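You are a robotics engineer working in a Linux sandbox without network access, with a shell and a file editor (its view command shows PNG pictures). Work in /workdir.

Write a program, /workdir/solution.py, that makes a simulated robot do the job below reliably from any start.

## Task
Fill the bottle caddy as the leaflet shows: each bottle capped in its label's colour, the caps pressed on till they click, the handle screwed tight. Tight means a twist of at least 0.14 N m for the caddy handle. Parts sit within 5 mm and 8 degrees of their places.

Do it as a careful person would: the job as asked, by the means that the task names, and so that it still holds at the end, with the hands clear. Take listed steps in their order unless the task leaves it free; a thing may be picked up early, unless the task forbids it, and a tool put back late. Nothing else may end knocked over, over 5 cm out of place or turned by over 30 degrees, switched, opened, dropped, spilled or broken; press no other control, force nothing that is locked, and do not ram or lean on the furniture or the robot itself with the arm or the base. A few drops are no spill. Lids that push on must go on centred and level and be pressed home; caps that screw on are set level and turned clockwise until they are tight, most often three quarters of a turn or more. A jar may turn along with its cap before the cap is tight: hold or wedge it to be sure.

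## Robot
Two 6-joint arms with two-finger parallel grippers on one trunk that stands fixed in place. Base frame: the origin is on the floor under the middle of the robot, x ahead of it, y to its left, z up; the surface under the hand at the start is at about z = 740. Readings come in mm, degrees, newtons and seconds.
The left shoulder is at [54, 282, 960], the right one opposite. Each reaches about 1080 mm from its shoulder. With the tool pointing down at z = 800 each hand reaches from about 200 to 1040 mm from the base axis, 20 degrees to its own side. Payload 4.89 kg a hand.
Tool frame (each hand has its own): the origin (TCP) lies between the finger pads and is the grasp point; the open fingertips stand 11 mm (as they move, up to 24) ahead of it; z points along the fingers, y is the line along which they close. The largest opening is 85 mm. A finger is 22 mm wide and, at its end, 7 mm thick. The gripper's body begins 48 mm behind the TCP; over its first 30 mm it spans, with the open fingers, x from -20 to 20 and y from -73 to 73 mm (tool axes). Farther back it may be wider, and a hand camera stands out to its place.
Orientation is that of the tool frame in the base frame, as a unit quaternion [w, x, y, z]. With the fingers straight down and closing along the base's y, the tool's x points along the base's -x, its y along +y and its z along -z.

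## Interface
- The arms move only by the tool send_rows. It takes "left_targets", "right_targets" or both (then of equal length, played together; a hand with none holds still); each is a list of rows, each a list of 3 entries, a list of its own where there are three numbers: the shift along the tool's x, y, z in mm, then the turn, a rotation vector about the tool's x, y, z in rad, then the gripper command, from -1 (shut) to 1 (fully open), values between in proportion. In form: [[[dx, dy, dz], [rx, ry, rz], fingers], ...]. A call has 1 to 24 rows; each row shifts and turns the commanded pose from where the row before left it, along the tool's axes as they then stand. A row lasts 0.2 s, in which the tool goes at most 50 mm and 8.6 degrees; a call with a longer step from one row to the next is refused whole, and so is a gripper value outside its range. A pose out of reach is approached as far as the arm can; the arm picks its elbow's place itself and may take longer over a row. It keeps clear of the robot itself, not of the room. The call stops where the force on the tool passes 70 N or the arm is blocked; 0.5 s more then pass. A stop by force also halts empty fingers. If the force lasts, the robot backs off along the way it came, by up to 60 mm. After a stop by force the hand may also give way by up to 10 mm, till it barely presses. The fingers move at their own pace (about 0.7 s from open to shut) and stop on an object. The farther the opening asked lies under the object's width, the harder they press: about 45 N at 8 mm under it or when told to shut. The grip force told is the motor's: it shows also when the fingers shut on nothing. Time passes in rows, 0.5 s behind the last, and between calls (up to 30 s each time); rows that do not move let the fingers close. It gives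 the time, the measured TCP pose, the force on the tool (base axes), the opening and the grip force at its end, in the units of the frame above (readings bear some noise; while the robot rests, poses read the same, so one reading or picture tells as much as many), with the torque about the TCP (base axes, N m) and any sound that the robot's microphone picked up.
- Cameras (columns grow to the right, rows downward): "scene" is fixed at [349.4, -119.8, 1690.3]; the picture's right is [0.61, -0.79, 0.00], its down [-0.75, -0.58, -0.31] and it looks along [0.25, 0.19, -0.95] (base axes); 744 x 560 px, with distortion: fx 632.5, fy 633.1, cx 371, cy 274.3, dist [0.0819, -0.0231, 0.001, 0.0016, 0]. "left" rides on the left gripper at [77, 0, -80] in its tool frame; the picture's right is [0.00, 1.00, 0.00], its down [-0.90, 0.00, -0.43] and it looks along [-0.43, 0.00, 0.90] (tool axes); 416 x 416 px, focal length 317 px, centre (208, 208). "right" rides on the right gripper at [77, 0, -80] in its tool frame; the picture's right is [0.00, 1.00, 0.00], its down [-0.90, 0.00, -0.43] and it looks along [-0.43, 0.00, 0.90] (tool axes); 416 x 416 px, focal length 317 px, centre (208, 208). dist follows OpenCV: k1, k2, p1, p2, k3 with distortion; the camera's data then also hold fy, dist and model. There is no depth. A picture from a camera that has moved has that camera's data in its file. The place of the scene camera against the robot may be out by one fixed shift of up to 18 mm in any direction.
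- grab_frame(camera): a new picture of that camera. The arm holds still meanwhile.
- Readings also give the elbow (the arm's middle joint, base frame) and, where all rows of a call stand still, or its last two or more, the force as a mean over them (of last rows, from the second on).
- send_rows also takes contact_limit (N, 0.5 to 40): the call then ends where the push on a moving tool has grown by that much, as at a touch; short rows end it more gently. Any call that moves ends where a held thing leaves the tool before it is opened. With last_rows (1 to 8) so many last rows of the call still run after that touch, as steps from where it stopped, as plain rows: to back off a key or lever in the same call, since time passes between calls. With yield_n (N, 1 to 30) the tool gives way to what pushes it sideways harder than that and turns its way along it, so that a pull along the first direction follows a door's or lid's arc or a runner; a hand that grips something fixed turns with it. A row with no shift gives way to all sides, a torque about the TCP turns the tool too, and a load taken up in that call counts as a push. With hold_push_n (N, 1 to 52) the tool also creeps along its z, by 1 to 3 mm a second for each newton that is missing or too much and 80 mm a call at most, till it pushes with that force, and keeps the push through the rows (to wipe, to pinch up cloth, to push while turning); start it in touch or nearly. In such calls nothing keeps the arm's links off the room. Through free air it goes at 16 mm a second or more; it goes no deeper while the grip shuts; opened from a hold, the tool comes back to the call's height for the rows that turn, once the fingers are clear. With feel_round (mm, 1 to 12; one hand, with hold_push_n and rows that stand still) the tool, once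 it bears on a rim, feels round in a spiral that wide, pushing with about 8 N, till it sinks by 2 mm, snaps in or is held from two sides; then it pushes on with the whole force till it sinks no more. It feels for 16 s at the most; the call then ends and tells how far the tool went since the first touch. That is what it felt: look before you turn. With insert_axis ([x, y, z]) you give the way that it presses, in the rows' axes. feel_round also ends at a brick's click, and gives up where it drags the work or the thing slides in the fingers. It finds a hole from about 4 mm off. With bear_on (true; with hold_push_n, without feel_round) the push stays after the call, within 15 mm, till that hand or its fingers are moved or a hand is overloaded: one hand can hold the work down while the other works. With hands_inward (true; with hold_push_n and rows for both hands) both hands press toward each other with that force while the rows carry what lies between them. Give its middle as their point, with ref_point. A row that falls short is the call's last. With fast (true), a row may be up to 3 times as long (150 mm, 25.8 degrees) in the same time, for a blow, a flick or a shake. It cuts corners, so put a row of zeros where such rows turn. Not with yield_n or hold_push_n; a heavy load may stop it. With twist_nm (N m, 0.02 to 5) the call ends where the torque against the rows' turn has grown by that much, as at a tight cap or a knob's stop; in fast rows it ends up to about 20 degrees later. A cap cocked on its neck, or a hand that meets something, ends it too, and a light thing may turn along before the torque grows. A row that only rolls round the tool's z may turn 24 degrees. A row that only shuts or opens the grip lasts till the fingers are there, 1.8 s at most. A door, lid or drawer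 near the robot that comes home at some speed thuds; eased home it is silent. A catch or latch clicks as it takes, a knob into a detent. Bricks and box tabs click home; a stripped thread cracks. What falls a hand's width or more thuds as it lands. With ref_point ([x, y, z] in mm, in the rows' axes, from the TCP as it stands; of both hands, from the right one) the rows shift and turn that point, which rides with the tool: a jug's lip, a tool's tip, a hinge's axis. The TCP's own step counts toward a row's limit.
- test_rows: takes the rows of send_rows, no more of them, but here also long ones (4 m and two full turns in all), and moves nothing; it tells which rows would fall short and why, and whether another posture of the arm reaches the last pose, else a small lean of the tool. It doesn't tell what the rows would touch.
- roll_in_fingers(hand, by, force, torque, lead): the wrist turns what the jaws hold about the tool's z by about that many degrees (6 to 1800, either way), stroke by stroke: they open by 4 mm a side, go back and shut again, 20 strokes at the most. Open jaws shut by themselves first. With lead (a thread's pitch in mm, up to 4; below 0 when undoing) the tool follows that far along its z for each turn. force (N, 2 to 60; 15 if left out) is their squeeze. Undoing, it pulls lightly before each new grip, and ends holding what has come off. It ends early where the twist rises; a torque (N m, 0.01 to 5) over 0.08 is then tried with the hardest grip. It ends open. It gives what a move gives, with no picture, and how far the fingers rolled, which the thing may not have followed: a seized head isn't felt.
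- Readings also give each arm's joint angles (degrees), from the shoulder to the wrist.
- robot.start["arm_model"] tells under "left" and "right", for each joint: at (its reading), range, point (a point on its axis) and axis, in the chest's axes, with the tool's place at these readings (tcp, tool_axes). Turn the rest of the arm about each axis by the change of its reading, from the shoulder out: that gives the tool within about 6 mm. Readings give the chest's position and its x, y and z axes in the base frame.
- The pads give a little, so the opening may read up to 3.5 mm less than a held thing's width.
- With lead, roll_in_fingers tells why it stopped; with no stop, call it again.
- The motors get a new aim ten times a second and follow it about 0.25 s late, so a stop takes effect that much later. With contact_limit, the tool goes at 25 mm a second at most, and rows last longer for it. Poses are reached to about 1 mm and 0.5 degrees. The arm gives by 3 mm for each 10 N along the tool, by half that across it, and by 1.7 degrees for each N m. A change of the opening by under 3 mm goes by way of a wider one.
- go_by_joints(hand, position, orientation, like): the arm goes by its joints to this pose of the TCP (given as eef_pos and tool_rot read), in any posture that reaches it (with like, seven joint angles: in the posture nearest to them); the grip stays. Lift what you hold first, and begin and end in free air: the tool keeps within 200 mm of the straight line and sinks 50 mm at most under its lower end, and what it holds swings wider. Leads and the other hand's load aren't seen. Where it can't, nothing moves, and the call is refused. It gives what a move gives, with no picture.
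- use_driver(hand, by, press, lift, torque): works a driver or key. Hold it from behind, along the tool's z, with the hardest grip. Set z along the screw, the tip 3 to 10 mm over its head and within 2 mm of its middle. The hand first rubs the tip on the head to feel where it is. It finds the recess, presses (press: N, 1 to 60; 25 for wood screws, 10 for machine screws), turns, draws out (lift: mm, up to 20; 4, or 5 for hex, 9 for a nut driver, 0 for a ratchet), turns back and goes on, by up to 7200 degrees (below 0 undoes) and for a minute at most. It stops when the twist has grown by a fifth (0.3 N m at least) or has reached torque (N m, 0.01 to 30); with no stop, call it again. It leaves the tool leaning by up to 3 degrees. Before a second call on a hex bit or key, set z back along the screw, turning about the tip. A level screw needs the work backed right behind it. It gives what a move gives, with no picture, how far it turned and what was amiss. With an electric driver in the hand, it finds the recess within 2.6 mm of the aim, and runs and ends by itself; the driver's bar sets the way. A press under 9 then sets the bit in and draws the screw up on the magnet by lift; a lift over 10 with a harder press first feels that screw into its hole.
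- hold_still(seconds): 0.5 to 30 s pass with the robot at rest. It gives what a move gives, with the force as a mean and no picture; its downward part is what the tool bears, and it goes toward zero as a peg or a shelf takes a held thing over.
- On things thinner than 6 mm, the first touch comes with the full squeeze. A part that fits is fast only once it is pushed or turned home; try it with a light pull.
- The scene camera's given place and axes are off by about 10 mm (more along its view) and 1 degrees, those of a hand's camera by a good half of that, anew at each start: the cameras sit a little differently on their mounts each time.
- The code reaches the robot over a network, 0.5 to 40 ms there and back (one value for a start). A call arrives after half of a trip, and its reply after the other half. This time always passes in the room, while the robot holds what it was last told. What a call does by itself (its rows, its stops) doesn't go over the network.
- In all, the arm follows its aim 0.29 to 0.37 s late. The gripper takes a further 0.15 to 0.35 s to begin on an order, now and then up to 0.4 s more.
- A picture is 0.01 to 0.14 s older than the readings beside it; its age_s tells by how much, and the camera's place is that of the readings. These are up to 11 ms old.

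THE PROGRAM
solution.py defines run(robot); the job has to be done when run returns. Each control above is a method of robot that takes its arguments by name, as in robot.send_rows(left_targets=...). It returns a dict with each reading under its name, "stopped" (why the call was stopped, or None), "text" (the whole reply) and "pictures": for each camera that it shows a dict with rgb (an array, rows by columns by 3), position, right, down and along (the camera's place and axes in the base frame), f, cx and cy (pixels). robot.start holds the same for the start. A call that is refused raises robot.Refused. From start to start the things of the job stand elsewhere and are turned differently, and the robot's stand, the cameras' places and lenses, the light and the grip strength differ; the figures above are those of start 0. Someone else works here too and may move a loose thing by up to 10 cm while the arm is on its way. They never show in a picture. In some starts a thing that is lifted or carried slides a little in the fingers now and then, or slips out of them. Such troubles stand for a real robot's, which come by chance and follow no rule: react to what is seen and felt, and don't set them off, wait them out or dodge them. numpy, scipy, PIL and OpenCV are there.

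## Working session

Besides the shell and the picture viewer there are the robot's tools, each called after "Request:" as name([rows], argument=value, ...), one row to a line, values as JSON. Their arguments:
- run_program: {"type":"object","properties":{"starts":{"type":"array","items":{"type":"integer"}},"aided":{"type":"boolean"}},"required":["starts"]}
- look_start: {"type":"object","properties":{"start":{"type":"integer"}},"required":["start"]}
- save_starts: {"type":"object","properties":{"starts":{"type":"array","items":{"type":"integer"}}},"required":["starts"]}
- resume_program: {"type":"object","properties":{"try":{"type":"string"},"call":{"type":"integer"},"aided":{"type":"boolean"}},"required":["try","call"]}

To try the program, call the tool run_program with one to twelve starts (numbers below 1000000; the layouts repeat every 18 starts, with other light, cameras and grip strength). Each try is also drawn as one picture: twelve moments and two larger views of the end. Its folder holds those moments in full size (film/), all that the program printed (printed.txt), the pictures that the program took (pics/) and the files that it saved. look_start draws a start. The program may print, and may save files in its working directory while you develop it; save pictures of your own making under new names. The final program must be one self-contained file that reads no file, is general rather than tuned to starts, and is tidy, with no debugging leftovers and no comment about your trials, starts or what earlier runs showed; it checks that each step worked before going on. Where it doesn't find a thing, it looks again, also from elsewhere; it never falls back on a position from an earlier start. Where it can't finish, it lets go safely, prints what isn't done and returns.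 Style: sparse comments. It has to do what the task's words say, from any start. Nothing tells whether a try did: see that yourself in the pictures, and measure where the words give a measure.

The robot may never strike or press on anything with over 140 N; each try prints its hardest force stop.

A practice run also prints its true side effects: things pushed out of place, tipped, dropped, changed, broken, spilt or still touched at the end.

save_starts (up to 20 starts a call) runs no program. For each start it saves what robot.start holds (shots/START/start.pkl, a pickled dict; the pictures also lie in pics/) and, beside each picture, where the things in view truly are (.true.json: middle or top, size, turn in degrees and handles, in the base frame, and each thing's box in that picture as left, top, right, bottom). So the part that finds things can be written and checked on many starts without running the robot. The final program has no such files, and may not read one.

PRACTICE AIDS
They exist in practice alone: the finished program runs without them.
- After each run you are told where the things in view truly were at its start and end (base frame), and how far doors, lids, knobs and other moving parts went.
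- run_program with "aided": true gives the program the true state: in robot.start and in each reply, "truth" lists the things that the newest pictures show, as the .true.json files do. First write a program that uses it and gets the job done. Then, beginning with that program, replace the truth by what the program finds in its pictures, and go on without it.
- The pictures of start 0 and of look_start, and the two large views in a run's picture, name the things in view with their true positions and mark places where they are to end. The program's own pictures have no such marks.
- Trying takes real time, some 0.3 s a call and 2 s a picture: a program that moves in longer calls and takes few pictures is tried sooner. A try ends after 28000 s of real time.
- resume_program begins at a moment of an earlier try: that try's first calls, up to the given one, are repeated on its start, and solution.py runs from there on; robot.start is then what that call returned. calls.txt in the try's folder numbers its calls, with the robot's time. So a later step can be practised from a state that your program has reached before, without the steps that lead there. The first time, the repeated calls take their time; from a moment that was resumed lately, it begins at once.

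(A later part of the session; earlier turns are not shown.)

```bash
cd /workdir; ls; ls dev runs; wc -l dev/p*.py
```

```text
cal.py
dev
geo.py
mont.py
pics
probe_lib.py
runs
shots
solution.py
start0
sv.py
t.py
v
dev:
build.py
cal.pkl
dbg.py
det0.pkl
det1.pkl
det10.pkl
det11.pkl
det12.pkl
det13.pkl
det14.pkl
det15.pkl
det16.pkl
det17.pkl
det2.pkl
det3.pkl
det4.pkl
det5.pkl
det6.pkl
det7.pkl
det8.pkl
det9.pkl
h.py
o1
o2
p1_base.py
p2_view.py
p3_caddy.py
p4_things.py
p5_room.py
p6_model.py
p7_arm.py
p8_plan.py
p9_job.py
room0.pkl
room1.pkl
room10.pkl
room11.pkl
room12.pkl
room13.pkl
room14.pkl
room15.pkl
room16.pkl
room17.pkl
room2.pkl
room3.pkl
room4.pkl
room5.pkl
room6.pkl
room7.pkl
room8.pkl
room9.pkl
sumlog.py
t1.py
t10.py
t11.py
t12.py
t13.py
t14.py
t15.py
t16.py
t17.py
t2.py
t3.py
t4.py
t5.py
t6.py
t7.py
t8.py
t9.py
tape.py

runs:
002_start1
003_start0
004_start0
005_start0
006_start0
007_start0
008_start0
009_start0
010_start0
011_start0
011_start1
011_start2
011_start3
011_start4
011_start5
011_start6
011_start7
011_start8
012_start10
012_start11
012_start12
012_start13
012_start14
012_start15
012_start16
012_start17
012_start9
013_start0
013_start3
014_start19
014_start20
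014_start22
014_start23
014_start24
014_start25
014_start27
014_start29
014_start30
014_start31
014_start32
014_start34
   79 dev/p1_base.py
  121 dev/p2_view.py
   74 dev/p3_caddy.py
  236 dev/p4_things.py
   43 dev/p5_room.py
  131 dev/p6_model.py
  123 dev/p7_arm.py
  139 dev/p8_plan.py
  312 dev/p9_job.py
 1258 total
```

```bash
cd /workdir; cat dev/p1_base.py dev/p2_view.py dev/p3_caddy.py
```

```text
"""Fills the bottle caddy as its leaflet shows: bottles, then caps, then the handle."""
from collections import namedtuple
from dataclasses import dataclass, field
from functools import lru_cache

import cv2
import numpy as np
from scipy.ndimage import distance_transform_edt, map_coordinates
from scipy.optimize import least_squares
from scipy.spatial.transform import Rotation

# Heights in the base frame and sizes of the parts, in mm.
TABLE, FLOOR, PLATE, STUD = 740.0, 748.0, 795.0, 811.0
CADDY_HALF = np.array([76.0, 134.0])
HOLE_RADIUS = 22.3
HOLES = np.array([[x, y] for y in (96.0, 32.0, -32.0, -96.0) for x in (38.0, -38.0)])
BOTTLE_RADIUS, BOTTLE_HEIGHT, NECK_RADIUS = 21.0, 122.0, 10.0
CAP_RADIUS, CAP_HEIGHT = 14.0, 18.0
HANDLE_HEIGHT, BAR_HALF, BAR_RADIUS, SHAFT_RADIUS = 125.6, 27.8, 8.6, 7.0
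COLOURS = ("green", "red", "blue", "yellow")
UP = np.array([0.0, 0.0, 1.0])


def unit(v):
    return v / np.maximum(np.linalg.norm(v, axis=-1, keepdims=True), 1e-9)


def at(xy, z):
    xy = np.asarray(xy, float)[..., :2]
    return np.concatenate([xy, np.broadcast_to(np.asarray(z, float)[..., None], xy.shape[:-1] + (1,))], -1)


def heading(degrees):
    angle = np.radians(degrees)
    return np.stack([np.cos(angle), np.sin(angle), 0 * angle], -1)


def ring(count):
    return heading(np.arange(count) * 360.0 / count)


def placed(pose, points):
    """Points given in a frame (x, y, degrees) that stands on the floor, in the base frame."""
    points = np.asarray(points, float)
    flat = points[..., :1] * heading(pose[2]) + points[..., 1:2] * heading(pose[2] + 90)
    return flat + at(pose, 0) + (points[..., 2:] * UP if points.shape[-1] > 2 else 0)


def within(pose, points):
    offset = np.asarray(points, float) - at(pose, 0)
    return np.stack([offset @ heading(pose[2]), offset @ heading(pose[2] + 90), offset[..., 2]], -1)


def turned(degrees):
    return Rotation.from_euler("z", degrees, degrees=True).as_matrix()


def ramp(value, zero, one):
    return np.clip((value - zero) / (one - zero), 0, 1)


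def box_corners(xs, ys, zs):
    return np.array([[x, y, z] for x in xs for y in ys for z in zs], float)


def tip_reach(width):
    return 24.0 - 13.0 * (width / 85.0) ** 2.5


def finger_boxes(width):
    """Pad, knuckle and root of both fingers, as x, y and z spans in the tool frame."""
    half, tip = width / 2, tip_reach(width)
    boxes = [((-11, 11), (half, half + 9), (tip - 20, tip)),
             ((-11, 11), (half, half + 14), (tip - 40, tip - 20)),
             ((-19, 19), (half, half + 20), (tip - 52, tip - 40)),
             ((-14, 14), (half + 20, half + 33), (tip - 62, tip - 42)),
             ((-20, 20), (half / 2, half + 30), (-50, tip - 52)),
             ((-20, 20), (0, 73), (-78, -50))]
    return boxes + [(xs, (-ys[1], -ys[0]), zs) for xs, ys, zs in boxes]


class Camera:
    """Where a hand camera sits; `error` is its fitted shift (mm) and turn (rad) in its own axes."""

    def __init__(self, picture, tcp, tool):
        axes = picture_axes(picture)
        self.offset = axes.T @ (np.array(picture["position"]) - tcp)
        self.to_tool = axes.T @ tool
        self.error = np.zeros(6)
        self.tint = None


def picture_axes(picture):
    u, _, vt = np.linalg.svd(np.array([picture["right"], picture["down"], picture["along"]]).T)
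    return u @ vt


class View:
    """One picture with its geometry and its colours relative to the table's."""

    def __init__(self, picture, camera, tcp, width):
        self.camera, self.tcp, self.width = camera, np.array(tcp, float), width
        self.given = picture_axes(picture)
        self.tool = self.given @ camera.to_tool
        self.focal, self.centre = picture["f"], np.array([picture["cx"], picture["cy"]])
        self.rgb = picture["rgb"]
        self.size = self.rgb.shape[1::-1]
        self.aim()
        self.balance()

    def aim(self, error=None):
        error = self.camera.error if error is None else error
        self.origin = self.tcp + self.given @ (self.camera.offset + error[:3])
        self.axes = self.given @ Rotation.from_rotvec(error[3:]).as_matrix()

    def project(self, points):
        local = (points - self.origin) @ self.axes
        return local[..., :2] / np.maximum(local[..., 2:], 1.0) * self.focal + self.centre

    def on_level(self, pixels, z):
        flat = (np.asarray(pixels, float) - self.centre) / self.focal
        rays = at(flat, 1.0) @ self.axes.T
        return self.origin + rays * ((z - self.origin[2]) / np.minimum(rays[..., 2:], -1e-3))

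    def cover(self, solids, margin=0):
        """Mask of the pixels that show any of the convex solids, each given by its corners."""
        mask = np.zeros(self.size[::-1], np.uint8)
        for corners in solids:
            hull = cv2.convexHull(np.clip(self.project(corners), -4000, 4000).round().astype(np.int32))
            cv2.fillConvexPoly(mask, hull, 1)
            if margin:
                cv2.polylines(mask, [hull], True, 1, 2 * margin)
        return mask > 0

    def balance(self):
        camera = self.camera
        fingers = [self.tcp + box_corners(*box) @ self.tool.T for box in finger_boxes(self.width)]
        self.clear = ~self.cover(fingers, 22 if camera.tint is None else 3)
        self.smooth = cv2.GaussianBlur(self.rgb.astype(np.float32), (0, 0), 0.7) + 6
        chroma = np.log(self.smooth[..., [0, 2]] / self.smooth[..., 1:2])
        light = np.log(self.smooth.mean(2))
        beige = (abs(chroma - (0.1, -0.18)) < 0.17).all(2) & (light > np.percentile(light, 35))
        beige &= self.clear & (self.rgb[..., 0] < 250)
        beige = beige if beige.sum() > 500 else self.clear
        self.tint = np.median(chroma[beige], 0)
        self.light = light - np.median(light[beige])
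        self.shades = shades(chroma - (self.tint if camera.tint is None else camera.tint), self.light, self.rgb)

    def sees(self, point, clear=None):
        return np.isfinite(self.sample(self.light, np.array([point]), clear)[0])

    def sample(self, image, points, clear=None):
        """Values of the image at the points, NaN where they are out of sight."""
        return read_pixels(image, self.project(points), self.clear if clear is None else clear)


def shades(chroma, light, rgb):
    """How well each pixel matches each kind of surface, from 0 to 1."""
    hue = np.degrees(np.arctan2(chroma[..., 1], chroma[..., 0]))
    strength = np.linalg.norm(chroma, axis=-1)

    def like(centre, spread, weakest, strongest=9.0):
        off = abs((hue - centre + 180) % 360 - 180)
        return (ramp(off, spread + 10, spread) * ramp(strength, 0.6 * weakest, weakest)
                * ramp(strength, 1.3 * strongest, strongest))

    glare = 0.08 * ramp(rgb[..., 0].astype(float), 240, 253)
    warmth, cast = chroma @ heading(-58)[:2], chroma @ heading(32)[:2]
    return {"green": like(-153, 18, 0.35), "red": like(3, 8, 0.45), "blue": like(112, 16, 0.42),
            "yellow": like(-86, 10, 0.42), "wood": like(-52, 12, 0.22, 0.55), "sky": like(138, 12, 0.28),
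            "grey": like(118, 28, 0.085, 0.24) * ramp(light, -0.85, -0.6),
            "table": ramp(np.hypot(warmth - 0.02, 2 * cast) - glare, 0.13, 0.09) * ramp(light, -1.2, -0.9)}


def read_pixels(image, pixels, clear):
    where = pixels.reshape(-1, 2).T[::-1]
    seen = map_coordinates(clear.view(np.uint8), where, order=0) > 0
    values = np.full(len(seen), np.nan, np.float32)
    values[seen] = map_coordinates(image, where[:, seen], order=1, mode="nearest")
    return values.reshape(pixels.shape[:-1])


def grid(centre, half, step):
    xs, ys = (np.arange(-h, h + step / 2, step) + c for c, h in zip(centre[:2], np.broadcast_to(half, 2)))
    return np.stack(np.meshgrid(xs, ys, indexing="ij"), -1)


def mean_seen(values, axis=-1, least=0.5):
    """Mean over the values in sight; NaN where fewer than the share `least` are."""
    seen = np.isfinite(values)
    mean = np.where(seen, values, 0).sum(axis) / np.maximum(seen.sum(axis), 1)
    return np.where(seen.mean(axis) >= least, mean, np.nan)


def summit(profiles, steps):
    """Place and height of each profile's maximum; the height is 0 where that lies at an end."""
    best = np.clip(profiles.argmax(1), 1, len(steps) - 2)
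    before, peak, after = (profiles[np.arange(len(best)), best + k] for k in (-1, 0, 1))
    place = steps[best] + 0.25 * np.clip((before - after) / np.minimum(before - 2 * peak + after, -1e-9), -2, 2)
    return place, np.where((peak >= before) & (peak >= after), peak, 0)


def spot_caddy(view):
    """Rough pose of the empty caddy from the pattern of its dark holes, and how clear that is."""
    cells = grid(view.on_level(view.centre, PLATE), 300, 3)
    plan = view.sample(view.light, at(cells, PLATE))

    def shifted(image, offsets):
        padded = np.pad(image, 50, constant_values=np.nan)
        return np.stack([padded[50 + i:50 + i + len(image), 50 + j:50 + j + len(image)]
                         for i, j in np.round(offsets[:, :2] / 3).astype(int)], -1)

    rim = shifted(plan, 29 * ring(16))
    hollow = mean_seen(shifted(plan, 16 * ring(16)))
    evenness = mean_seen(abs(rim - mean_seen(rim)[..., None]))
    holes = np.clip(mean_seen(rim) - hollow - evenness, -0.1, 0.15)
    best = (0.0, None)
    for angle in range(-90, 90, 3):
        score = np.nan_to_num(shifted(holes, placed((0, 0, angle), HOLES))).mean(-1)
        index = np.unravel_index(score.argmax(), score.shape)
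        if score[index] > best[0]:
            best = (score[index], np.array([*cells[index], angle]))
    return best[1], best[0] / 0.15


def plate_outline(pose):
    """Points on the rims and borders of the caddy's plate, and the ways that lead onto the plate."""
    round_ = ring(32)[:, :2]
    points = [hole + HOLE_RADIUS * round_ for hole in HOLES]
    inward = [round_] * len(HOLES)
    along = np.linspace(-0.95, 0.95, 32)[:, None]
    for out in np.array([[1, 0], [-1, 0], [0, 1], [0, -1]]):
        points.append((out + along * out[::-1]) * CADDY_HALF)
        inward.append(np.tile(-out, (32, 1)))
    return at(placed(pose, np.vstack(points)), PLATE), placed((0, 0, pose[2]), np.vstack(inward))


def plate_edges(view, pose, reach, clear):
    points, inward = plate_outline(pose)
    pixels = view.project(points)
    normals = unit(view.project(points + 0.1 * inward) - pixels)
    tangents = unit(view.project(points + 0.1 * np.cross(inward, UP)) - pixels)
    normals = unit(normals - tangents * (normals * tangents).sum(1, keepdims=True))
    steps = np.arange(-reach - 1, reach + 1.01, 0.5)
    light = read_pixels(view.light, pixels[:, None] + steps[:, None] * normals[:, None], clear)
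    offset, rise = summit(np.nan_to_num(light[:, 2:] - light[:, :-2]), steps[1:-1])
    return pixels + offset[:, None] * normals, normals, (rise > 0.008) & np.isfinite(light).all(1)


def fit_caddy(views, pose, reaches, masks=None, calibrate=False):
    """Fits the caddy's pose to its edges, and with `calibrate` also the camera's place on the hand."""
    camera = views[0].camera
    state = np.concatenate([pose, camera.error]) if calibrate else np.array(pose, float)
    masks = masks or [view.clear for view in views]

    def misses(state, found):
        points = plate_outline(state[:3])[0]
        result = []
        for view, (edges, normals, seen) in zip(views, found):
            view.aim(state[3:] if calibrate else None)
            result.append(((view.project(points) - edges) * normals).sum(1)[seen])
        prior = state[3:] / np.array([8, 8, 8, 0.02, 0.02, 0.02]) if calibrate else (state - pose) / 50
        return np.concatenate(result + [prior])

    for reach in reaches:
        found = [plate_edges(view, state[:3], reach, mask) for view, mask in zip(views, masks)]
        scale = [1, 1, 0.5, 1, 1, 1, 0.004, 0.004, 0.004][:len(state)]
        state = least_squares(misses, state, args=(found,), loss="cauchy", f_scale=reach / 6, x_scale=scale).x
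        close = abs(misses(state, found)) < 0.8
    if calibrate:
        camera.error = state[3:]
    points = plate_outline(state[:3])[0]
    in_sight = sum(np.isfinite(view.sample(view.light, points, mask)).sum() for view, mask in zip(views, masks))
    return state[:3], close.sum() / max(in_sight, 40)
```

```bash
cd /workdir; cat dev/p4_things.py dev/p5_room.py
```

```text
def round_solid(*levels):
    return np.vstack([radius * ring(40) + z * UP for radius, z in levels])


def bar_solid():
    corners = np.vstack([[y, z] + 4.1 * ring(16)[:, :2] for y in (-4.3, 4.3) for z in (-4.8, 4.5)])
    return np.vstack([np.insert(corners * size, 0, x, 1) for size, reach in ((1, BAR_HALF - 2), (0.75, BAR_HALF))
                      for x in (-reach, reach)]) + (HANDLE_HEIGHT - BAR_RADIUS) * UP


# Convex pieces of each kind of thing from its foot up, with the shade they show ("paint": the thing's colour).
PIECES = {
    "bottle": [(round_solid((BOTTLE_RADIUS - 0.5, 0), (BOTTLE_RADIUS - 0.5, 49)), None),
               (round_solid((BOTTLE_RADIUS, 49.4), (BOTTLE_RADIUS, 80)), "paint"),
               (round_solid((BOTTLE_RADIUS, 80), (BOTTLE_RADIUS - 0.5, 85), (NECK_RADIUS, 101)), None),
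               (round_solid((13.6, 103.5), (13.6, 104.5)), "grey"),
               (round_solid((NECK_RADIUS, 105), (NECK_RADIUS, 119.7), (9, 121.2)), "grey")],
    "cap": [(round_solid((CAP_RADIUS, 0), (CAP_RADIUS, CAP_HEIGHT)), "paint")],
    "handle": [(round_solid((8.75, 0), (8.75, 15.6)), None),
               (round_solid((8.5, 15.6), (SHAFT_RADIUS, 35)), "wood"),
               (round_solid((SHAFT_RADIUS, 35), (SHAFT_RADIUS, HANDLE_HEIGHT - 2 * BAR_RADIUS)), "wood"),
               (bar_solid(), "wood")],
}
HEIGHTS = {"bottle": BOTTLE_HEIGHT, "cap": CAP_HEIGHT, "handle": HANDLE_HEIGHT}
RADII = {"bottle": BOTTLE_RADIUS, "cap": CAP_RADIUS, "handle": BAR_RADIUS}


@dataclass(eq=False)
class Thing:
    """A bottle, a cap or the handle. Its z axis runs from foot to top; the handle's bar lies along x."""
    kind: str
    colour: str
    foot: np.ndarray
    axes: np.ndarray = field(default_factory=lambda: np.eye(3))

    def __str__(self):
        return f"{self.colour} {self.kind}".strip()

    @property
    def upright(self):
        return self.axes[2, 2] > 0.97

    def point(self, height):
        return self.foot + height * self.axes[:, 2]

    def solids(self):
        return [self.foot + corners @ self.axes.T for corners, _ in PIECES[self.kind]]

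    def pieces(self):
        names = [self.colour if shade == "paint" else shade for _, shade in PIECES[self.kind]]
        return list(zip(self.solids(), names))

    def moved(self, shift, turn=(0, 0, 0), about=0.0):
        """A copy, shifted and turned (rotation vector, degrees) about the point at height `about` on its axis."""
        axes = Rotation.from_rotvec(np.radians(turn)).as_matrix() @ self.axes
        return Thing(self.kind, self.colour, self.point(about) + shift - about * axes[:, 2], axes)

    def relative_to(self, origin, axes):
        return Thing(self.kind, self.colour, (self.foot - origin) @ axes, axes.T @ self.axes)

    def carried_by(self, origin, axes):
        return Thing(self.kind, self.colour, origin + axes @ self.foot, axes @ self.axes)


def silhouette(view, corners):
    """Evenly spaced places on a convex solid's outline, as weights of its corners, and the inward normals."""
    pixels = view.project(corners)
    first = cv2.convexHull(pixels.astype(np.float32), returnPoints=False)[:, 0]
    second = np.roll(first, -1)
    sides = pixels[second] - pixels[first]
    lengths = np.linalg.norm(sides, axis=1)
    marks = np.linspace(0, lengths.sum(), int(np.clip(lengths.sum() / 2.5, 12, 120)), endpoint=False)
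    side = np.searchsorted(np.cumsum(lengths), marks, "right")
    share = (marks - np.cumsum(lengths)[side] + lengths[side]) / lengths[side]
    weights = np.zeros((len(marks), len(corners)))
    weights[np.arange(len(marks)), first[side]] = 1 - share
    weights[np.arange(len(marks)), second[side]] = share
    normals = unit(sides[side] @ [[0, 1], [-1, 0]])
    return weights, normals * np.sign(((pixels.mean(0) - weights @ pixels) * normals).sum())


def trace(view, pieces, reach, clear):
    """For each piece, where its outline is seen in the picture."""
    found = []
    for index, (corners, shade) in enumerate(pieces):
        if shade is None:
            continue
        hiding = [solid for k, (solid, other) in enumerate(pieces) if k > index or (k < index and other == shade)]
        weights, normals = silhouette(view, corners)
        pixels = weights @ view.project(corners)
        open_ = np.isfinite(read_pixels(view.light, pixels - normals, clear & ~view.cover(hiding)))
        weights, normals, pixels = weights[open_], normals[open_], pixels[open_]
        steps = np.arange(-reach - 3, reach + 3.01, 0.5)
        line = pixels[:, None] + steps[:, None] * normals[:, None]
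        match = read_pixels(view.shades[shade], line, clear)
        colour = np.stack([read_pixels(view.smooth[..., k], line, clear) for k in range(3)], -1)
        gate = np.nan_to_num(match[:, 10:] - match[:, :-10])
        change = np.nan_to_num(np.linalg.norm(colour[:, 6:-4] - colour[:, 4:-6], axis=-1))
        strength = change * ramp(gate, 0.1, 0.5)
        offset, peak = summit(strength, steps[5:-5])
        found.append((index, weights, normals, pixels + offset[:, None] * normals, peak > 1.0))
    return found


def fit_outline(views, build, spread, reaches, masks=None):
    """Fits the pieces that `build` makes of a state to the pictures. Gives the state and the share that fits."""
    spread = np.asarray(spread, float)
    state = np.zeros(len(spread))
    masks = masks or [view.clear for view in views]

    def misses(state, traced):
        pieces = build(state)
        result = [((weights @ view.project(pieces[index][0]) - edges) * normals).sum(1)[seen]
                  for view, found in zip(views, traced) for index, weights, normals, edges, seen in found]
        return np.concatenate(result + [state / spread])

    for reach in reaches:
        traced = [trace(view, build(state), reach, mask) for view, mask in zip(views, masks)]
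        state = least_squares(misses, state, args=(traced,), loss="cauchy", f_scale=max(reach / 4, 0.5)).x
    expected = sum(len(seen) for found in traced for *_, seen in found)
    return state, (abs(misses(state, traced)[:-len(state)]) < 1.2).sum() / max(expected, 20)


def refine(views, thing, masks=None, reaches=(5, 3, 2)):
    """The thing moved to fit the pictures, and the share of its outline that fits."""
    middle = HEIGHTS[thing.kind] / 2
    pairs = [(view, view.clear if masks is None else masks[k]) for k, view in enumerate(views)]
    pairs = [(view, mask) for view, mask in pairs if any(view.sees(thing.point(z), mask) for z in (middle, 2 * middle))]
    if not pairs:
        return thing, 0.0
    views, masks = zip(*sorted(pairs, key=lambda pair: np.linalg.norm(pair[0].origin - thing.foot))[:8])
    spread = (8, 8, 10 * (thing.kind == "handle" or not thing.upright), 8 * (len(views) > 2 and not thing.upright))
    free = np.array(spread) > 0

    def shifted(state):
        change = np.zeros(4)
        change[free] = state
        return thing.moved(at(change, 0), change[2] * UP + change[3] * np.cross(thing.axes[:, 2], UP))

    state, share = fit_outline(views, lambda state: shifted(state).pieces(), np.array(spread)[free], reaches, masks)
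    return shifted(state), share


def votes(views, shade, points, masks=None, least=1):
    """Mean match of the points with a shade over the views that see them."""
    masks = masks or [None] * len(views)
    values = np.stack([view.sample(view.shades[shade], points, mask) for view, mask in zip(views, masks)], -1)
    return np.nan_to_num(mean_seen(values, least=(min(least, len(views)) - 0.5) / len(views)))


def peaks(score, places, least, apart):
    score, places = np.nan_to_num(score).ravel().copy(), places.reshape(score.size, -1)
    while score.size and score.max() > least:
        index = score.argmax()
        yield index
        score[np.linalg.norm(places[:, :2] - places[index, :2], axis=1) < apart] = 0


def smoothed(plan, size):
    return cv2.blur(np.nan_to_num(plan).astype(np.float32), (size, size))


def label_votes(views, feet):
    """How much of each colour is seen where the label of a bottle on each foot would face the cameras."""
    result = {colour: [] for colour in COLOURS}
    for view in views:
        way = view.origin - feet - 65 * UP
        sideways = np.where(np.linalg.norm(way[:, :2], axis=1) > 0.15 * way[:, 2], 1, np.nan)
        facing = np.degrees(np.arctan2(way[:, 1], way[:, 0]))[:, None] + [-45, 0, 45]
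        points = np.concatenate([feet[:, None] + BOTTLE_RADIUS * heading(facing) + z * UP for z in (55, 65, 75)], 1)
        for colour in COLOURS:
            result[colour].append(mean_seen(view.sample(view.shades[colour], points)) * sideways)
    return np.stack([np.nan_to_num(mean_seen(np.array(result[colour]), 0, 1e-3)) for colour in COLOURS], -1)


def find_bottles(views, cells, allowed, level):
    plan = votes(views, "grey", at(cells, level + BOTTLE_HEIGHT))
    necks = (1.3 * smoothed(plan, 4) - smoothed(plan, 16)) * allowed
    feet, necks = at(cells[necks > 0.3], level), necks[necks > 0.3]
    labels = label_votes(views, feet)
    found = []
    for index in peaks(necks * labels.max(1), feet, 0.08, 25):
        found.append(refine(views, Thing("bottle", COLOURS[labels[index].argmax()], feet[index])))
    return found


def find_caps(views, cells, allowed, level, masks):
    found = []
    for colour in COLOURS:
        plan = votes(views, colour, at(cells, level + CAP_HEIGHT), masks)
        for index in peaks((1.5 * smoothed(plan, 6) - smoothed(plan, 16)) * allowed, cells, 0.6, 22):
            found.append(refine(views, Thing("cap", colour, at(cells.reshape(-1, 2)[index], level)), masks))
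    return found


def leaning(direction, rise):
    """Axes of a thing that points to a compass direction and rises by so many degrees."""
    return Rotation.from_euler("ZX", [direction + 90, 90 - rise], degrees=True).as_matrix()


def mark_score(views, feet, turns, marks):
    """How well the marks (shade, points on the thing, weight) fit for each foot and turn."""
    return sum(weight * votes(views, shade, feet[..., None, :] + np.array(points) @ turns.swapaxes(-1, -2)).mean(-1)
               for shade, points, weight in marks)


def best_matches(views, sample, middles, turns, marks):
    """The few poses (a middle with a turn) of the sample thing in which its marks fit best, each refined."""
    feet = middles[:, None] - HEIGHTS[sample.kind] / 2 * turns[:, :, 2]
    score = mark_score(views, feet, turns, marks)
    return [refine(views, Thing(sample.kind, sample.colour, feet[k, score[k].argmax()], turns[score[k].argmax()]))
            for k in list(peaks(score.max(1), middles, 0.6, 25))[:3]]


def find_handle(views, cells):
    """Looks for the handle standing, lying or leaning on something."""
    shaft = [[0, 0, z] for z in range(25, 110, 12)]
    bar = [[x, 0, HANDLE_HEIGHT - BAR_RADIUS] for x in (-23, -15, 15, 23)]
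    no_wood = ("wood", [[x, 0, z] for x in (-17, 17) for z in (30, 50, 70)] + [[0, 0, 4], [0, 0, 10]], -0.4)
    marks = [("wood", shaft, 0.55), ("wood", bar, 0.45), no_wood]
    stances = [(level, turned(np.arange(0, 180, 10)[:, None])) for level in (TABLE, TABLE + 15)]
    for level, rise in ((0, 0), (0, 8), (0, 16), (0, 24), (15, -7)):
        stances.append((TABLE + BAR_RADIUS + level, np.array([leaning(way, rise) for way in range(0, 360, 6)])))
    found = []
    for level, turns in stances:
        height = level + HANDLE_HEIGHT / 2 * turns[0, 2, 2]
        plan = votes(views, "wood", at(cells, height))
        thin = smoothed(plan, 3) - 0.6 * smoothed(plan, 13)
        middles = at(cells.reshape(-1, 2)[list(peaks(thin, cells, 0.5, 5))], height)
        for thing, share in best_matches(views, Thing("handle", "", UP), middles, turns, marks) if len(middles) else []:
            found.append((thing, share if thing.upright else share + mark_score(views, thing.foot, thing.axes, [no_wood])))
        if any(thing.upright and share > 0.7 for thing, share in found):
            break
    return found


# The leaflet's stand, in a frame under the middle of its front edge, with x leading away from the robot.
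SLAB_TOP, SLAB_HALF, BOARD_TOP = 822.0, 215.0, 1084.0
BOARD_FOOT, BOARD_SLOPE = np.array([7.0, 0.0, 826.0]), unit(np.array([165.0, 0.0, 256.0]))
STAND_PIECES = [(box_corners((10, 195), (-206, 206), (TABLE, 810)), None),
                (box_corners((0, 200), (-SLAB_HALF, SLAB_HALF), (810, SLAB_TOP)), "sky"),
                (np.array([[x, y, z] for x, z in ((5, 826), (172, BOARD_TOP), (190, 826)) for y in (-211, 211)]), None)]


def find_stand(views, caddy):
    """Pose of the leaflet's stand, from the blue edge of its slab."""
    cells = grid(caddy + [170, 0, 0], (110, 500), 3)
    plan = votes(views, "sky", at(cells, SLAB_TOP - 6)).astype(np.float32)
    edge = np.linspace(-1, 1, 30)[:, None] * [0, SLAB_HALF - 5]
    ends = [[x, side * (SLAB_HALF + y)] for side in (-1, 1) for x in (0, 3) for y in (6, 12)]
    best = (0.0, None)
    for angle in np.arange(-10, 10.1, 1):
        kernel = np.zeros((41, 161), np.float32)
        for points, weight in ((edge, 1.0), (edge - [12, 0], -0.5), (ends, -0.3)):
            rows, columns = (np.round(placed((0, 0, angle), points)[:, :2] / 3).astype(int) + [20, 80]).T
            np.add.at(kernel, (rows, columns), weight / len(points))
        score = cv2.filter2D(plan, -1, kernel, borderType=cv2.BORDER_CONSTANT)
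        if score.max() > best[0]:
            best = (score.max(), np.array([*cells.reshape(-1, 2)[score.argmax()], angle]))
    if best[0] < 0.3:
        return None
    pose = best[1]

    def build(state):
        return [(placed(pose + state, corners), shade) for corners, shade in STAND_PIECES]

    return pose + fit_outline(views, build, (8, 8, 2), (6, 3, 2))[0]


def read_leaflet(views, stand):
    """The colour for each hole, from the leaflet's picture of the caddy from above; None if it is not clear."""
    centres = 0.46 * HOLES + [61.7, -134.5]
    spots = centres[:, None, None] + grid((0, 0), 8, 2).reshape(-1, 1, 2) + 3 * ring(6)[:, :2]
    points = placed(stand, BOARD_FOOT + spots[..., :1] * BOARD_SLOPE + spots[..., 1:] * [0, 1, 0])
    match = np.stack([votes(views, colour, points).mean(-1) for colour in COLOURS], -1)
    match = match[:, match.max(2).sum(0).argmax()]
    return [COLOURS[k] for k in match.argmax(1)] if match.max(1).min() > 0.4 else None
```

```bash
cd /workdir; cat dev/p6_model.py dev/p7_arm.py dev/p8_plan.py
```

```text
SEAT_LEVELS = {"bottle": FLOOR, "cap": 854.0, "handle": 796.0}
LEAST_SHARE = {"bottle": 0.22, "cap": 0.45, "handle": 0.42}
CADDY_BOX = box_corners(*np.outer(CADDY_HALF, (-1, 1)), (TABLE, PLATE))
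CLUTTER_TOPS, ABOVE_ALL = (TABLE + 30, TABLE + 88), 900.0


def block(corners, rounded=False):
    """Middle, half sizes and corner radius of the upright block round the corners."""
    low, high = corners.min(0), corners.max(0)
    return (low + high) / 2, (high - low) / 2, rounded * (high - low)[:2].min() / 2


def block_distances(points, middle, half, radius):
    x, y, z = (abs(points - middle) - half + [radius, radius, 0]).T
    return np.maximum(np.hypot(np.maximum(x, 0), np.maximum(y, 0)) + np.minimum(np.maximum(x, y), 0) - radius, z)


BOUNDS = {kind: [block(corners, True) for corners, _ in pieces] for kind, pieces in PIECES.items()}
BOUNDS["caddy"] = [block(CADDY_BOX), block(round_solid((6, PLATE), (6, STUD)))]
BOUNDS["stand"] = [block(corners) for corners, _ in STAND_PIECES[:2]]


def reshaped(mask, sizes):
    """The mask grown (or, for a size under zero, shrunk) by one square after the other."""
    for size in sizes:
        mask = (cv2.dilate if size > 0 else cv2.erode)(mask.astype(np.uint8), np.ones((abs(size), abs(size))))
    return mask > 0


class Room:
    """What is known about the table: the caddy, the leaflet, the loose things and everything in the way."""

    def __init__(self):
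        self.caddy = self.stand = self.colours = self.cells = None
        self.loose, self.done, self.clutter = [], set(), []

    def seat(self, kind, hole):
        """The thing as it is to end up."""
        if kind == "handle":
            return Thing(kind, "", at(self.caddy, SEAT_LEVELS[kind]), turned(self.caddy[2] + 90))
        return Thing(kind, self.colours[hole], at(placed(self.caddy, HOLES[hole]), SEAT_LEVELS[kind]))

    def open_seats(self, kind):
        holes = [None] if kind == "handle" else np.argsort(-HOLES[:, 0], kind="stable").tolist()
        return [hole for hole in holes if (kind, hole) not in self.done]

    def wanted(self, kind, colour):
        return sum(self.seat(kind, hole).colour == colour for hole in self.open_seats(kind))

    def things(self, but=None):
        seated = [self.seat(*key) for key in sorted(self.done, key=str)]
        return [thing for thing in self.loose if thing is not but] + seated

    def complete(self):
        return len(self.loose) == sum(len(self.open_seats(kind)) for kind in PIECES)

    def masks(self, views, things, furniture=()):
        solids = [solid for thing in things for solid in thing.solids()] + list(furniture)
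        return [view.clear & ~view.cover(solids, 3) for view in views]

    def take_stock(self, views):
        """Finds the loose things and the clutter around them."""
        self.loose = []
        caddy = [placed(self.caddy, CADDY_BOX)]
        on_table = smoothed(votes(views, "table", at(self.cells, TABLE)), 24) > 0.25
        on_table &= (abs(within(self.caddy, at(self.cells, 0))[..., :2]) > CADDY_HALF + 8).any(-1)
        self.admit(find_bottles(views, self.cells, on_table, TABLE))
        self.admit(find_caps(views, self.cells, on_table, TABLE, self.masks(views, self.things(), caddy)))
        if self.open_seats("handle"):
            self.admit(find_handle(views, self.cells))
        stand = [placed(self.stand, corners) for corners, _ in STAND_PIECES]
        self.map_clutter(views, self.masks(views, self.things(), caddy + stand))

    def admit(self, candidates):
        for thing, share in sorted(candidates, key=lambda candidate: -candidate[1]):
            have = sum(str(other) == str(thing) for other in self.loose)
            apart = all(np.linalg.norm(thing.foot - other.foot) > 18 for other in self.things())
            log("  cand", thing, thing.foot, thing.axes[:, 2], round(share, 2)) if share > 0.15 else None #D
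            if share > LEAST_SHARE[thing.kind] and apart and have < self.wanted(thing.kind, thing.colour):
                self.loose.append(thing)

    def map_clutter(self, views, masks):
        """Distance maps to whatever else hides the table, and to the inside of wide patches, which may be tall."""
        seen = [view.sample(view.shades["table"], at(self.cells, TABLE + 6), mask) for view, mask in zip(views, masks)]
        taken = reshaped(mean_seen(np.array(seen), 0, 1e-3) < 0.3, (3, -7, 5))
        self.clutter = [3 * np.where(layer, 0.5 - distance_transform_edt(layer), distance_transform_edt(~layer) - 0.5)
                        for layer in (taken, reshaped(taken, (11, -35, 17)))]

    def clutter_distance(self, layer, points):
        return map_coordinates(self.clutter[layer], (points[:, :2] - self.cells[0, 0]).T / 3, order=1, mode="nearest")

    def board_distances(self, points):
        """Distances to the leaflet's board and to any tall thing in line with it."""
        local = within(self.stand, points)
        beside = np.minimum(abs(local[:, 1]) - SLAB_HALF, self.clutter_distance(1, points))
        before = (local - BOARD_FOOT) @ np.cross(BOARD_SLOPE, [0, 1, 0])
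        return np.maximum.reduce([before, beside, -local[:, 0], SLAB_TOP - points[:, 2], points[:, 2] - BOARD_TOP])

    def gap(self, points, things, enough):
        """Distance from the points to the nearest obstacle. The table counts as lower: fingers work close to it."""
        gap = min(points[:, 2].min() - TABLE + 8, enough)
        if not self.clutter:
            return gap
        gap = self.board_distances(points[points[:, 0] > self.stand[0] - 70]).min(initial=gap)
        for layer, top in enumerate(CLUTTER_TOPS):
            low = points[points[:, 2] < top + gap]
            gap = np.maximum(self.clutter_distance(layer, low), low[:, 2] - top).min(initial=gap)
        low = points[points[:, 2] < ABOVE_ALL + gap]
        for thing in things:
            near = low[np.hypot(*(low - thing.point(HEIGHTS[thing.kind] / 2)).T[:2]) < gap + (30 if thing.upright else 75)]
            for bounds in BOUNDS[thing.kind] if len(near) else []:
                gap = block_distances((near - thing.foot) @ thing.axes, *bounds).min(initial=gap)
        for pose, name in ((self.caddy, "caddy"), (self.stand, "stand")):
            local = within(pose, low[low[:, 2] < SLAB_TOP + gap])
            for bounds in BOUNDS[name]:
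                gap = block_distances(local, *bounds).min(initial=gap)
        return gap

    def missing_from(self, view, held=None):
        """A loose thing that the picture ought to show and does not."""
        clear = self.masks([view], [held] if held else [])[0]
        for thing in self.loose:
            top = thing.point(HEIGHTS[thing.kind] - 1)
            sight = np.linspace(top, view.origin, 40)
            match = mean_seen(view.sample(view.shades[thing.pieces()[-1][1]], top + 4 * ring(8), clear), least=1)
            if thing.upright and match < 0.1 and np.linalg.norm(top - view.origin) < 350:
                if self.gap(sight, self.things(thing), 9) > 5:
                    return thing
        return None


# A pose of a hand is x, y, z of the TCP, then yaw, tilt and roll (degrees) away from pointing straight down.
DOWN = np.diag([-1.0, 1.0, -1.0])


class Mishap(Exception):
    """A step did not go as planned; the table has to be looked at again."""


def tool_axes(poses):
    return Rotation.from_euler("ZYX", np.asarray(poses)[..., 3:], degrees=True).as_matrix() @ DOWN


def pose_at(position, yaw=0.0, tilt=0.0):
    return np.array([*position, yaw, tilt, 0.0])


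def raised(pose, height):
    return pose + [0, 0, height, 0, 0, 0]


def backed(pose, distance):
    return pose - distance * np.append(tool_axes(pose)[:, 2], [0, 0, 0])


def steps(start, goal, shift, turn):
    """Poses from just after the start to the goal."""
    change = goal - start
    count = np.ceil(max(np.linalg.norm(change[:3]) / shift, abs(change[3:]).sum() / turn, 1))
    return np.linspace(start, goal, int(count) + 1)[1:]


def skin(xs, ys, zs, spacing=8):
    lines = [np.linspace(low, high, int(np.ceil((high - low) / spacing)) + 1) for low, high in (xs, ys, zs)]
    points = box_corners(*lines)
    return points[((points == points.min(0)) | (points == points.max(0))).any(1)]


@lru_cache
def hand_points(width):
    """Points on the fingers, the gripper's body, the camera and the wrist, in the tool frame."""
    boxes = finger_boxes(width) + [((-54, -31), (-17, 17), (-120, -80)), ((38, 98), (-13, 13), (-115, -80))]
    rings = [(38, z) for z in range(-78, -150, -14)] + [(50, z) for z in range(-150, -301, -25)]
    return np.vstack([skin(*box) for box in boxes] + [radius * ring(24) + z * UP for radius, z in rings])


def swept(points, poses):
    poses = np.atleast_2d(poses)
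    return (poses[:, None, :3] + points @ tool_axes(poses).swapaxes(1, 2)).reshape(-1, 3)


class Arm:
    """One arm with its gripper and camera. `load` is the held thing, in the tool frame."""

    def __init__(self, robot, name):
        self.robot, self.name = robot, name
        self.base = np.add(robot.start["arm_model"][name]["point"][0], robot.start["chest position"])
        self.side = np.sign(self.base[1])
        self.rest = pose_at((400, 420 * self.side, 1130))
        self.opening, self.load, self.camera, self.sounds = 85.0, None, None, []
        self.note(robot.start)

    def note(self, reply):
        self.reply = reply
        self.axes = Rotation.from_quat(np.roll(self.reading("tool_rot"), -1)).as_matrix()
        self.pose = np.append(self.reading("eef_pos"), Rotation.from_matrix(self.axes @ DOWN).as_euler("ZYX", degrees=True))
        self.sounds += [str(reply["heard"])] if reply.get("heard") else []

    def reading(self, name):
        return self.reply[f"{self.name}_{name}"]

    def held(self):
        return self.load and self.load.carried_by(self.pose[:3], self.axes)

    def reaches(self, poses, farthest=803):
        """Whether the arm reaches all of the poses; upper arm and forearm together measure 817 mm."""
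        axes = tool_axes(np.atleast_2d(poses))
        wrist = np.atleast_2d(poses)[:, :3] - 242 * axes[:, :, 2] - self.base
        aside = np.arcsin(np.minimum(134 / np.linalg.norm(wrist[:, :2], axis=1), 1))
        across = heading(np.degrees(np.arctan2(wrist[:, 1], wrist[:, 0]) + self.side * aside) + 90)
        link = np.cross(axes[:, :, 2], across)
        stretch = np.linalg.norm(wrist - 100 * unit(link) + 134 * self.side * across, axis=1)
        unrolled = (unit(link) * axes[:, :, 0]).sum(1) < 0.9
        return bool(((stretch > 170) & (stretch < farthest) & unrolled & (np.linalg.norm(link, axis=1) > 0.4)).all())

    def go(self, goal, shift=45.0, turn=8.0, **limits):
        """Moves straight to a pose. Tells whether one of the limits ended the move."""
        path = np.vstack([self.pose, steps(self.pose, goal, shift, turn)])
        axes = tool_axes(path)
        rows = [[(axes[k].T @ (path[k + 1, :3] - path[k, :3])).tolist(),
                 Rotation.from_matrix(axes[k].T @ axes[k + 1]).as_rotvec().tolist()] for k in range(len(path) - 1)]
        return any(self.send(rows[first:first + 24], **limits) for first in range(0, len(rows), 24))

    def send(self, rows, **limits):
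        rows = [[*row, self.opening / 42.5 - 1] for row in rows]
        self.note(self.robot.send_rows(**{f"{self.name}_targets": rows}, **limits))
        stop = self.reply["stopped"]
        log("   ", self.name[0], self.reply["clock"], self.pose, "F", self.reading("force"), "T", self.reading("wrist_torque"), "w", self.reading("width"), limits or "", stop or "", self.reply.get("heard", "")) #D
        if self.load and (self.reading("width") < GRIPS[self.load.kind].width / 2 or "left the tool" in (stop or "")):
            lost, self.load = self.load, None
            raise Mishap(f"the {lost} slipped out of the fingers")
        if stop and not (limits and "asked" in stop):
            raise Mishap(f"the {self.name} arm stopped: {stop}")
        return bool(stop)

    def settle(self, goal, tolerance=0.4):
        """Moves to a pose and works off what is left of the error across the way of approach."""
        self.go(goal, shift=20)
        for _ in range(4):
            if np.linalg.norm((goal - self.pose)[:2]) < tolerance:
                break
            self.go(self.pose + 0.7 * (goal - self.pose))

    def grip(self, opening):
        if opening != self.opening:
            self.opening, self.load = opening, None
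            self.send([[[0, 0, 0], [0, 0, 0]]])

    def look(self):
        picture = self.robot.grab_frame(camera=self.name)["pictures"][self.name]
        self.camera = self.camera or Camera(picture, self.pose[:3], self.axes)
        return View(picture, self.camera, self.pose[:3], self.reading("width"))


# Width between the pads, opening on the way, and height of the fingertips over the foot of an upright thing.
Grip = namedtuple("Grip", "width opening height")
GRIPS = {"bottle": Grip(20, 36, 108), "cap": Grip(28, 42, 6), "handle": Grip(17, 30, 110)}
Grasp = namedtuple("Grasp", "cost yaw tilt height")
Plan = namedtuple("Plan", "score arm thing grasp")
AMPLE, TIGHT = 12.0, 3.0
YAWS, TILTS = range(-120, 121, 15), (0, -8, 8, -15, 15, -22, 22)


def grasp_pose(thing, grasp):
    """The pose that puts the pads on the thing, with their lowest corner no lower than is safe."""
    over_corner = 7 * np.cos(np.radians(grasp.tilt)) + 11 * abs(np.sin(np.radians(grasp.tilt)))
    pad = thing.point(grasp.height + over_corner * thing.upright)
    pad[2] = max(pad[2], TABLE + 2.5 + over_corner)
    return backed(pose_at(pad, grasp.yaw, grasp.tilt), tip_reach(GRIPS[thing.kind].width) - 7)


def lifted(pose, thing, distance):
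    return backed(pose, distance) if thing.upright else raised(pose, distance)


def bearing(direction):
    return np.degrees(np.arctan2(direction[1], direction[0]))


def bar_yaws(direction):
    return [yaw for yaw in bearing(direction) + np.array([-180, 0, 180]) if abs(yaw) < 150]


def grasp_options(thing):
    """Grasps, the handiest first. A fallen thing is taken at a slant from the side of its top."""
    if not thing.upright:
        axis = thing.axes[:, 2]
        rise = np.degrees(np.arcsin(axis[2]))
        return sorted(Grasp(cost + 0.03 * abs(height - 70), yaw, np.sign(heading(yaw) @ axis) * (slant - rise), height)
                      for cost, slant in ((0, 40), (1, 32), (6, 12), (6, 0), (6, -12), (7, -24))
                      for height in (70, 55, 40, 26, 14) for yaw in bar_yaws(axis) if slant < 30 or height > 50)
    yaws = bar_yaws(thing.axes[:, 0]) if thing.kind == "handle" else YAWS
    return sorted(Grasp(0.2 * abs(tilt) + 0.01 * abs(yaw), yaw, tilt, GRIPS[thing.kind].height) for yaw in yaws for tilt in TILTS)


def drop_pose(load, place, yaw):
    """The pose in which the held thing stands at the place, or lies there if this hold cannot stand it up."""
    tilt, anchor = np.degrees(np.arctan2(load.axes[0, 2], -load.axes[2, 2])), load.foot
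    if abs(tilt) > 68:
        tilt, anchor = tilt - 90 * np.sign(tilt), load.point(HEIGHTS[load.kind] / 2)
        place = place + RADII[load.kind] * UP
    pose = pose_at(place, yaw, tilt)
    pose[:3] -= tool_axes(pose) @ anchor
    return pose


def centred(load):
    """The thing as it lies once the fingers have shut on it."""
    axis = unit(load.axes[:, 2] * [1, 0, 1])
    across = np.array([0.0, 1.0, 0.0])
    along_x = abs(load.axes[1, 1]) > abs(load.axes[1, 0])
    first = np.cross(across, axis) if along_x else across
    return Thing(load.kind, load.colour, load.foot * [1, 0, 1], np.stack([first, np.cross(axis, first), axis], 1))


def load_points(load):
    return np.vstack(load.solids())[::4]


def over(pose, points, level):
    """The pose, raised if need be till none of the points is under the level."""
    return raised(pose, max(level - swept(points, pose)[:, 2].min(), 0))


def plan_drop(room, arm, load, goal, things):
    """Score and yaw of the best way to set the load down at the goal."""
    fingers, best = hand_points(GRIPS[load.kind].opening), (-np.inf, None)
    for yaw in sorted(YAWS, key=abs):
        pose = drop_pose(load, goal, yaw)
        if best[0] < AMPLE - 0.01 * abs(yaw) and arm.reaches([pose, raised(pose, ABOVE_ALL - goal[2]), backed(pose, 60)]):
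            way = [pose, raised(pose, 25), raised(pose, 60), backed(pose, 25), backed(pose, 60)]
            best = max(best, (room.gap(swept(fingers, way), things, AMPLE) - 0.01 * abs(yaw), yaw))
    return best


def plan_move(room, arm, thing, goal, things, level_only=False, least=TIGHT):
    """The best grasp with which the arm can take the thing to the goal; None if there is too little room."""
    fingers, best, drops = hand_points(GRIPS[thing.kind].opening), None, {}
    for grasp in grasp_options(thing):
        if best and best.score >= AMPLE - grasp.cost:
            break
        pose, hold = grasp_pose(thing, grasp), (grasp.tilt, grasp.height)
        load = thing.relative_to(pose[:3], tool_axes(pose))
        way = [backed(pose, distance) for distance in (0, 15, 30, 50, 75, 100, 130)]
        lift = [lifted(pose, thing, distance) for distance in (30, 50, 72)]
        if (level_only and grasp.tilt) or not arm.reaches(way + [over(lift[-1], load_points(load), ABOVE_ALL)]):
            continue
        if hold not in drops:
            drops[hold] = plan_drop(room, arm, load, goal, things)[0]
        if drops[hold] > TIGHT:
            gap = min(drops[hold] + 2, room.gap(swept(fingers, way), things, AMPLE))
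            if thing.upright:
                gap = min(gap, room.gap(swept(load_points(load), lift), things, AMPLE) + 6)
            if gap > least and (not best or gap - grasp.cost > best.score):
                best = Plan(gap - grasp.cost, arm, thing, grasp)
    return best


def best_plan(room, arms, things, goal, **demands):
    plans = [plan_move(room, arm, thing, goal, room.things(thing), **demands) for thing in things for arm in arms]
    return max(filter(None, plans), default=None,
               key=lambda plan: plan.score + 0.003 * plan.arm.side * (plan.thing.foot[1] + goal[1] / 2))


def free_spots(room, thing):
    """Places on the open table before the caddy, the roomiest first."""
    spots = at(grid(room.caddy - [200, 0, 0], (70, 220), 10), TABLE).reshape(-1, 3)
    others = np.array([other.point(z) for other in room.things(thing) for z in (0, HEIGHTS[other.kind])] + [UP])
    room_left = np.linalg.norm((spots[:, None] - others)[..., :2], axis=-1).min(1)
    room_left = np.minimum(room_left, room.clutter_distance(0, spots) + 15)
    score = np.minimum(room_left, 110 if thing.upright else 220) - 0.04 * np.linalg.norm(spots - thing.foot, axis=1) - 0.04 * abs(spots[:, 1])
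    return [spots[index] for index in peaks(score, spots, 35, 60)][:4]


def plan_route(room, arm, goal):
    """The lowest clear way for the hand and its load, as a list of poses."""
    points = hand_points(arm.opening) if not arm.load else np.vstack([hand_points(GRIPS[arm.load.kind].width), load_points(arm.load)])
    things, best = room.things(), (-np.inf, None)
    levels = np.arange(PLATE + 15 if arm.load else ABOVE_ALL, ABOVE_ALL + 31, 30)
    for level in levels:
        first, last = over(arm.pose, points, level), over(goal, points, level)
        front = np.array([room.caddy[0] if room.clutter else np.inf, *[np.inf] * 5])
        out, in_ = np.minimum(first, front), np.minimum(last, front)
        for corners in ([first, last], [first, out, last], [first, in_, last], [first, out, in_, last]):
            way = np.vstack([first] + [steps(*leg, 14, 10) for leg in zip(corners, corners[1:])])
            gap = room.gap(swept(points, way), things, 15) - 100 * (not arm.reaches(way, 812))
            best = max(best, (gap, corners), key=lambda option: option[0])
            if gap >= 14.5:
                return corners + [goal]
    log("  tight route", best[0]) #D
    return best[1] + [goal]
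```

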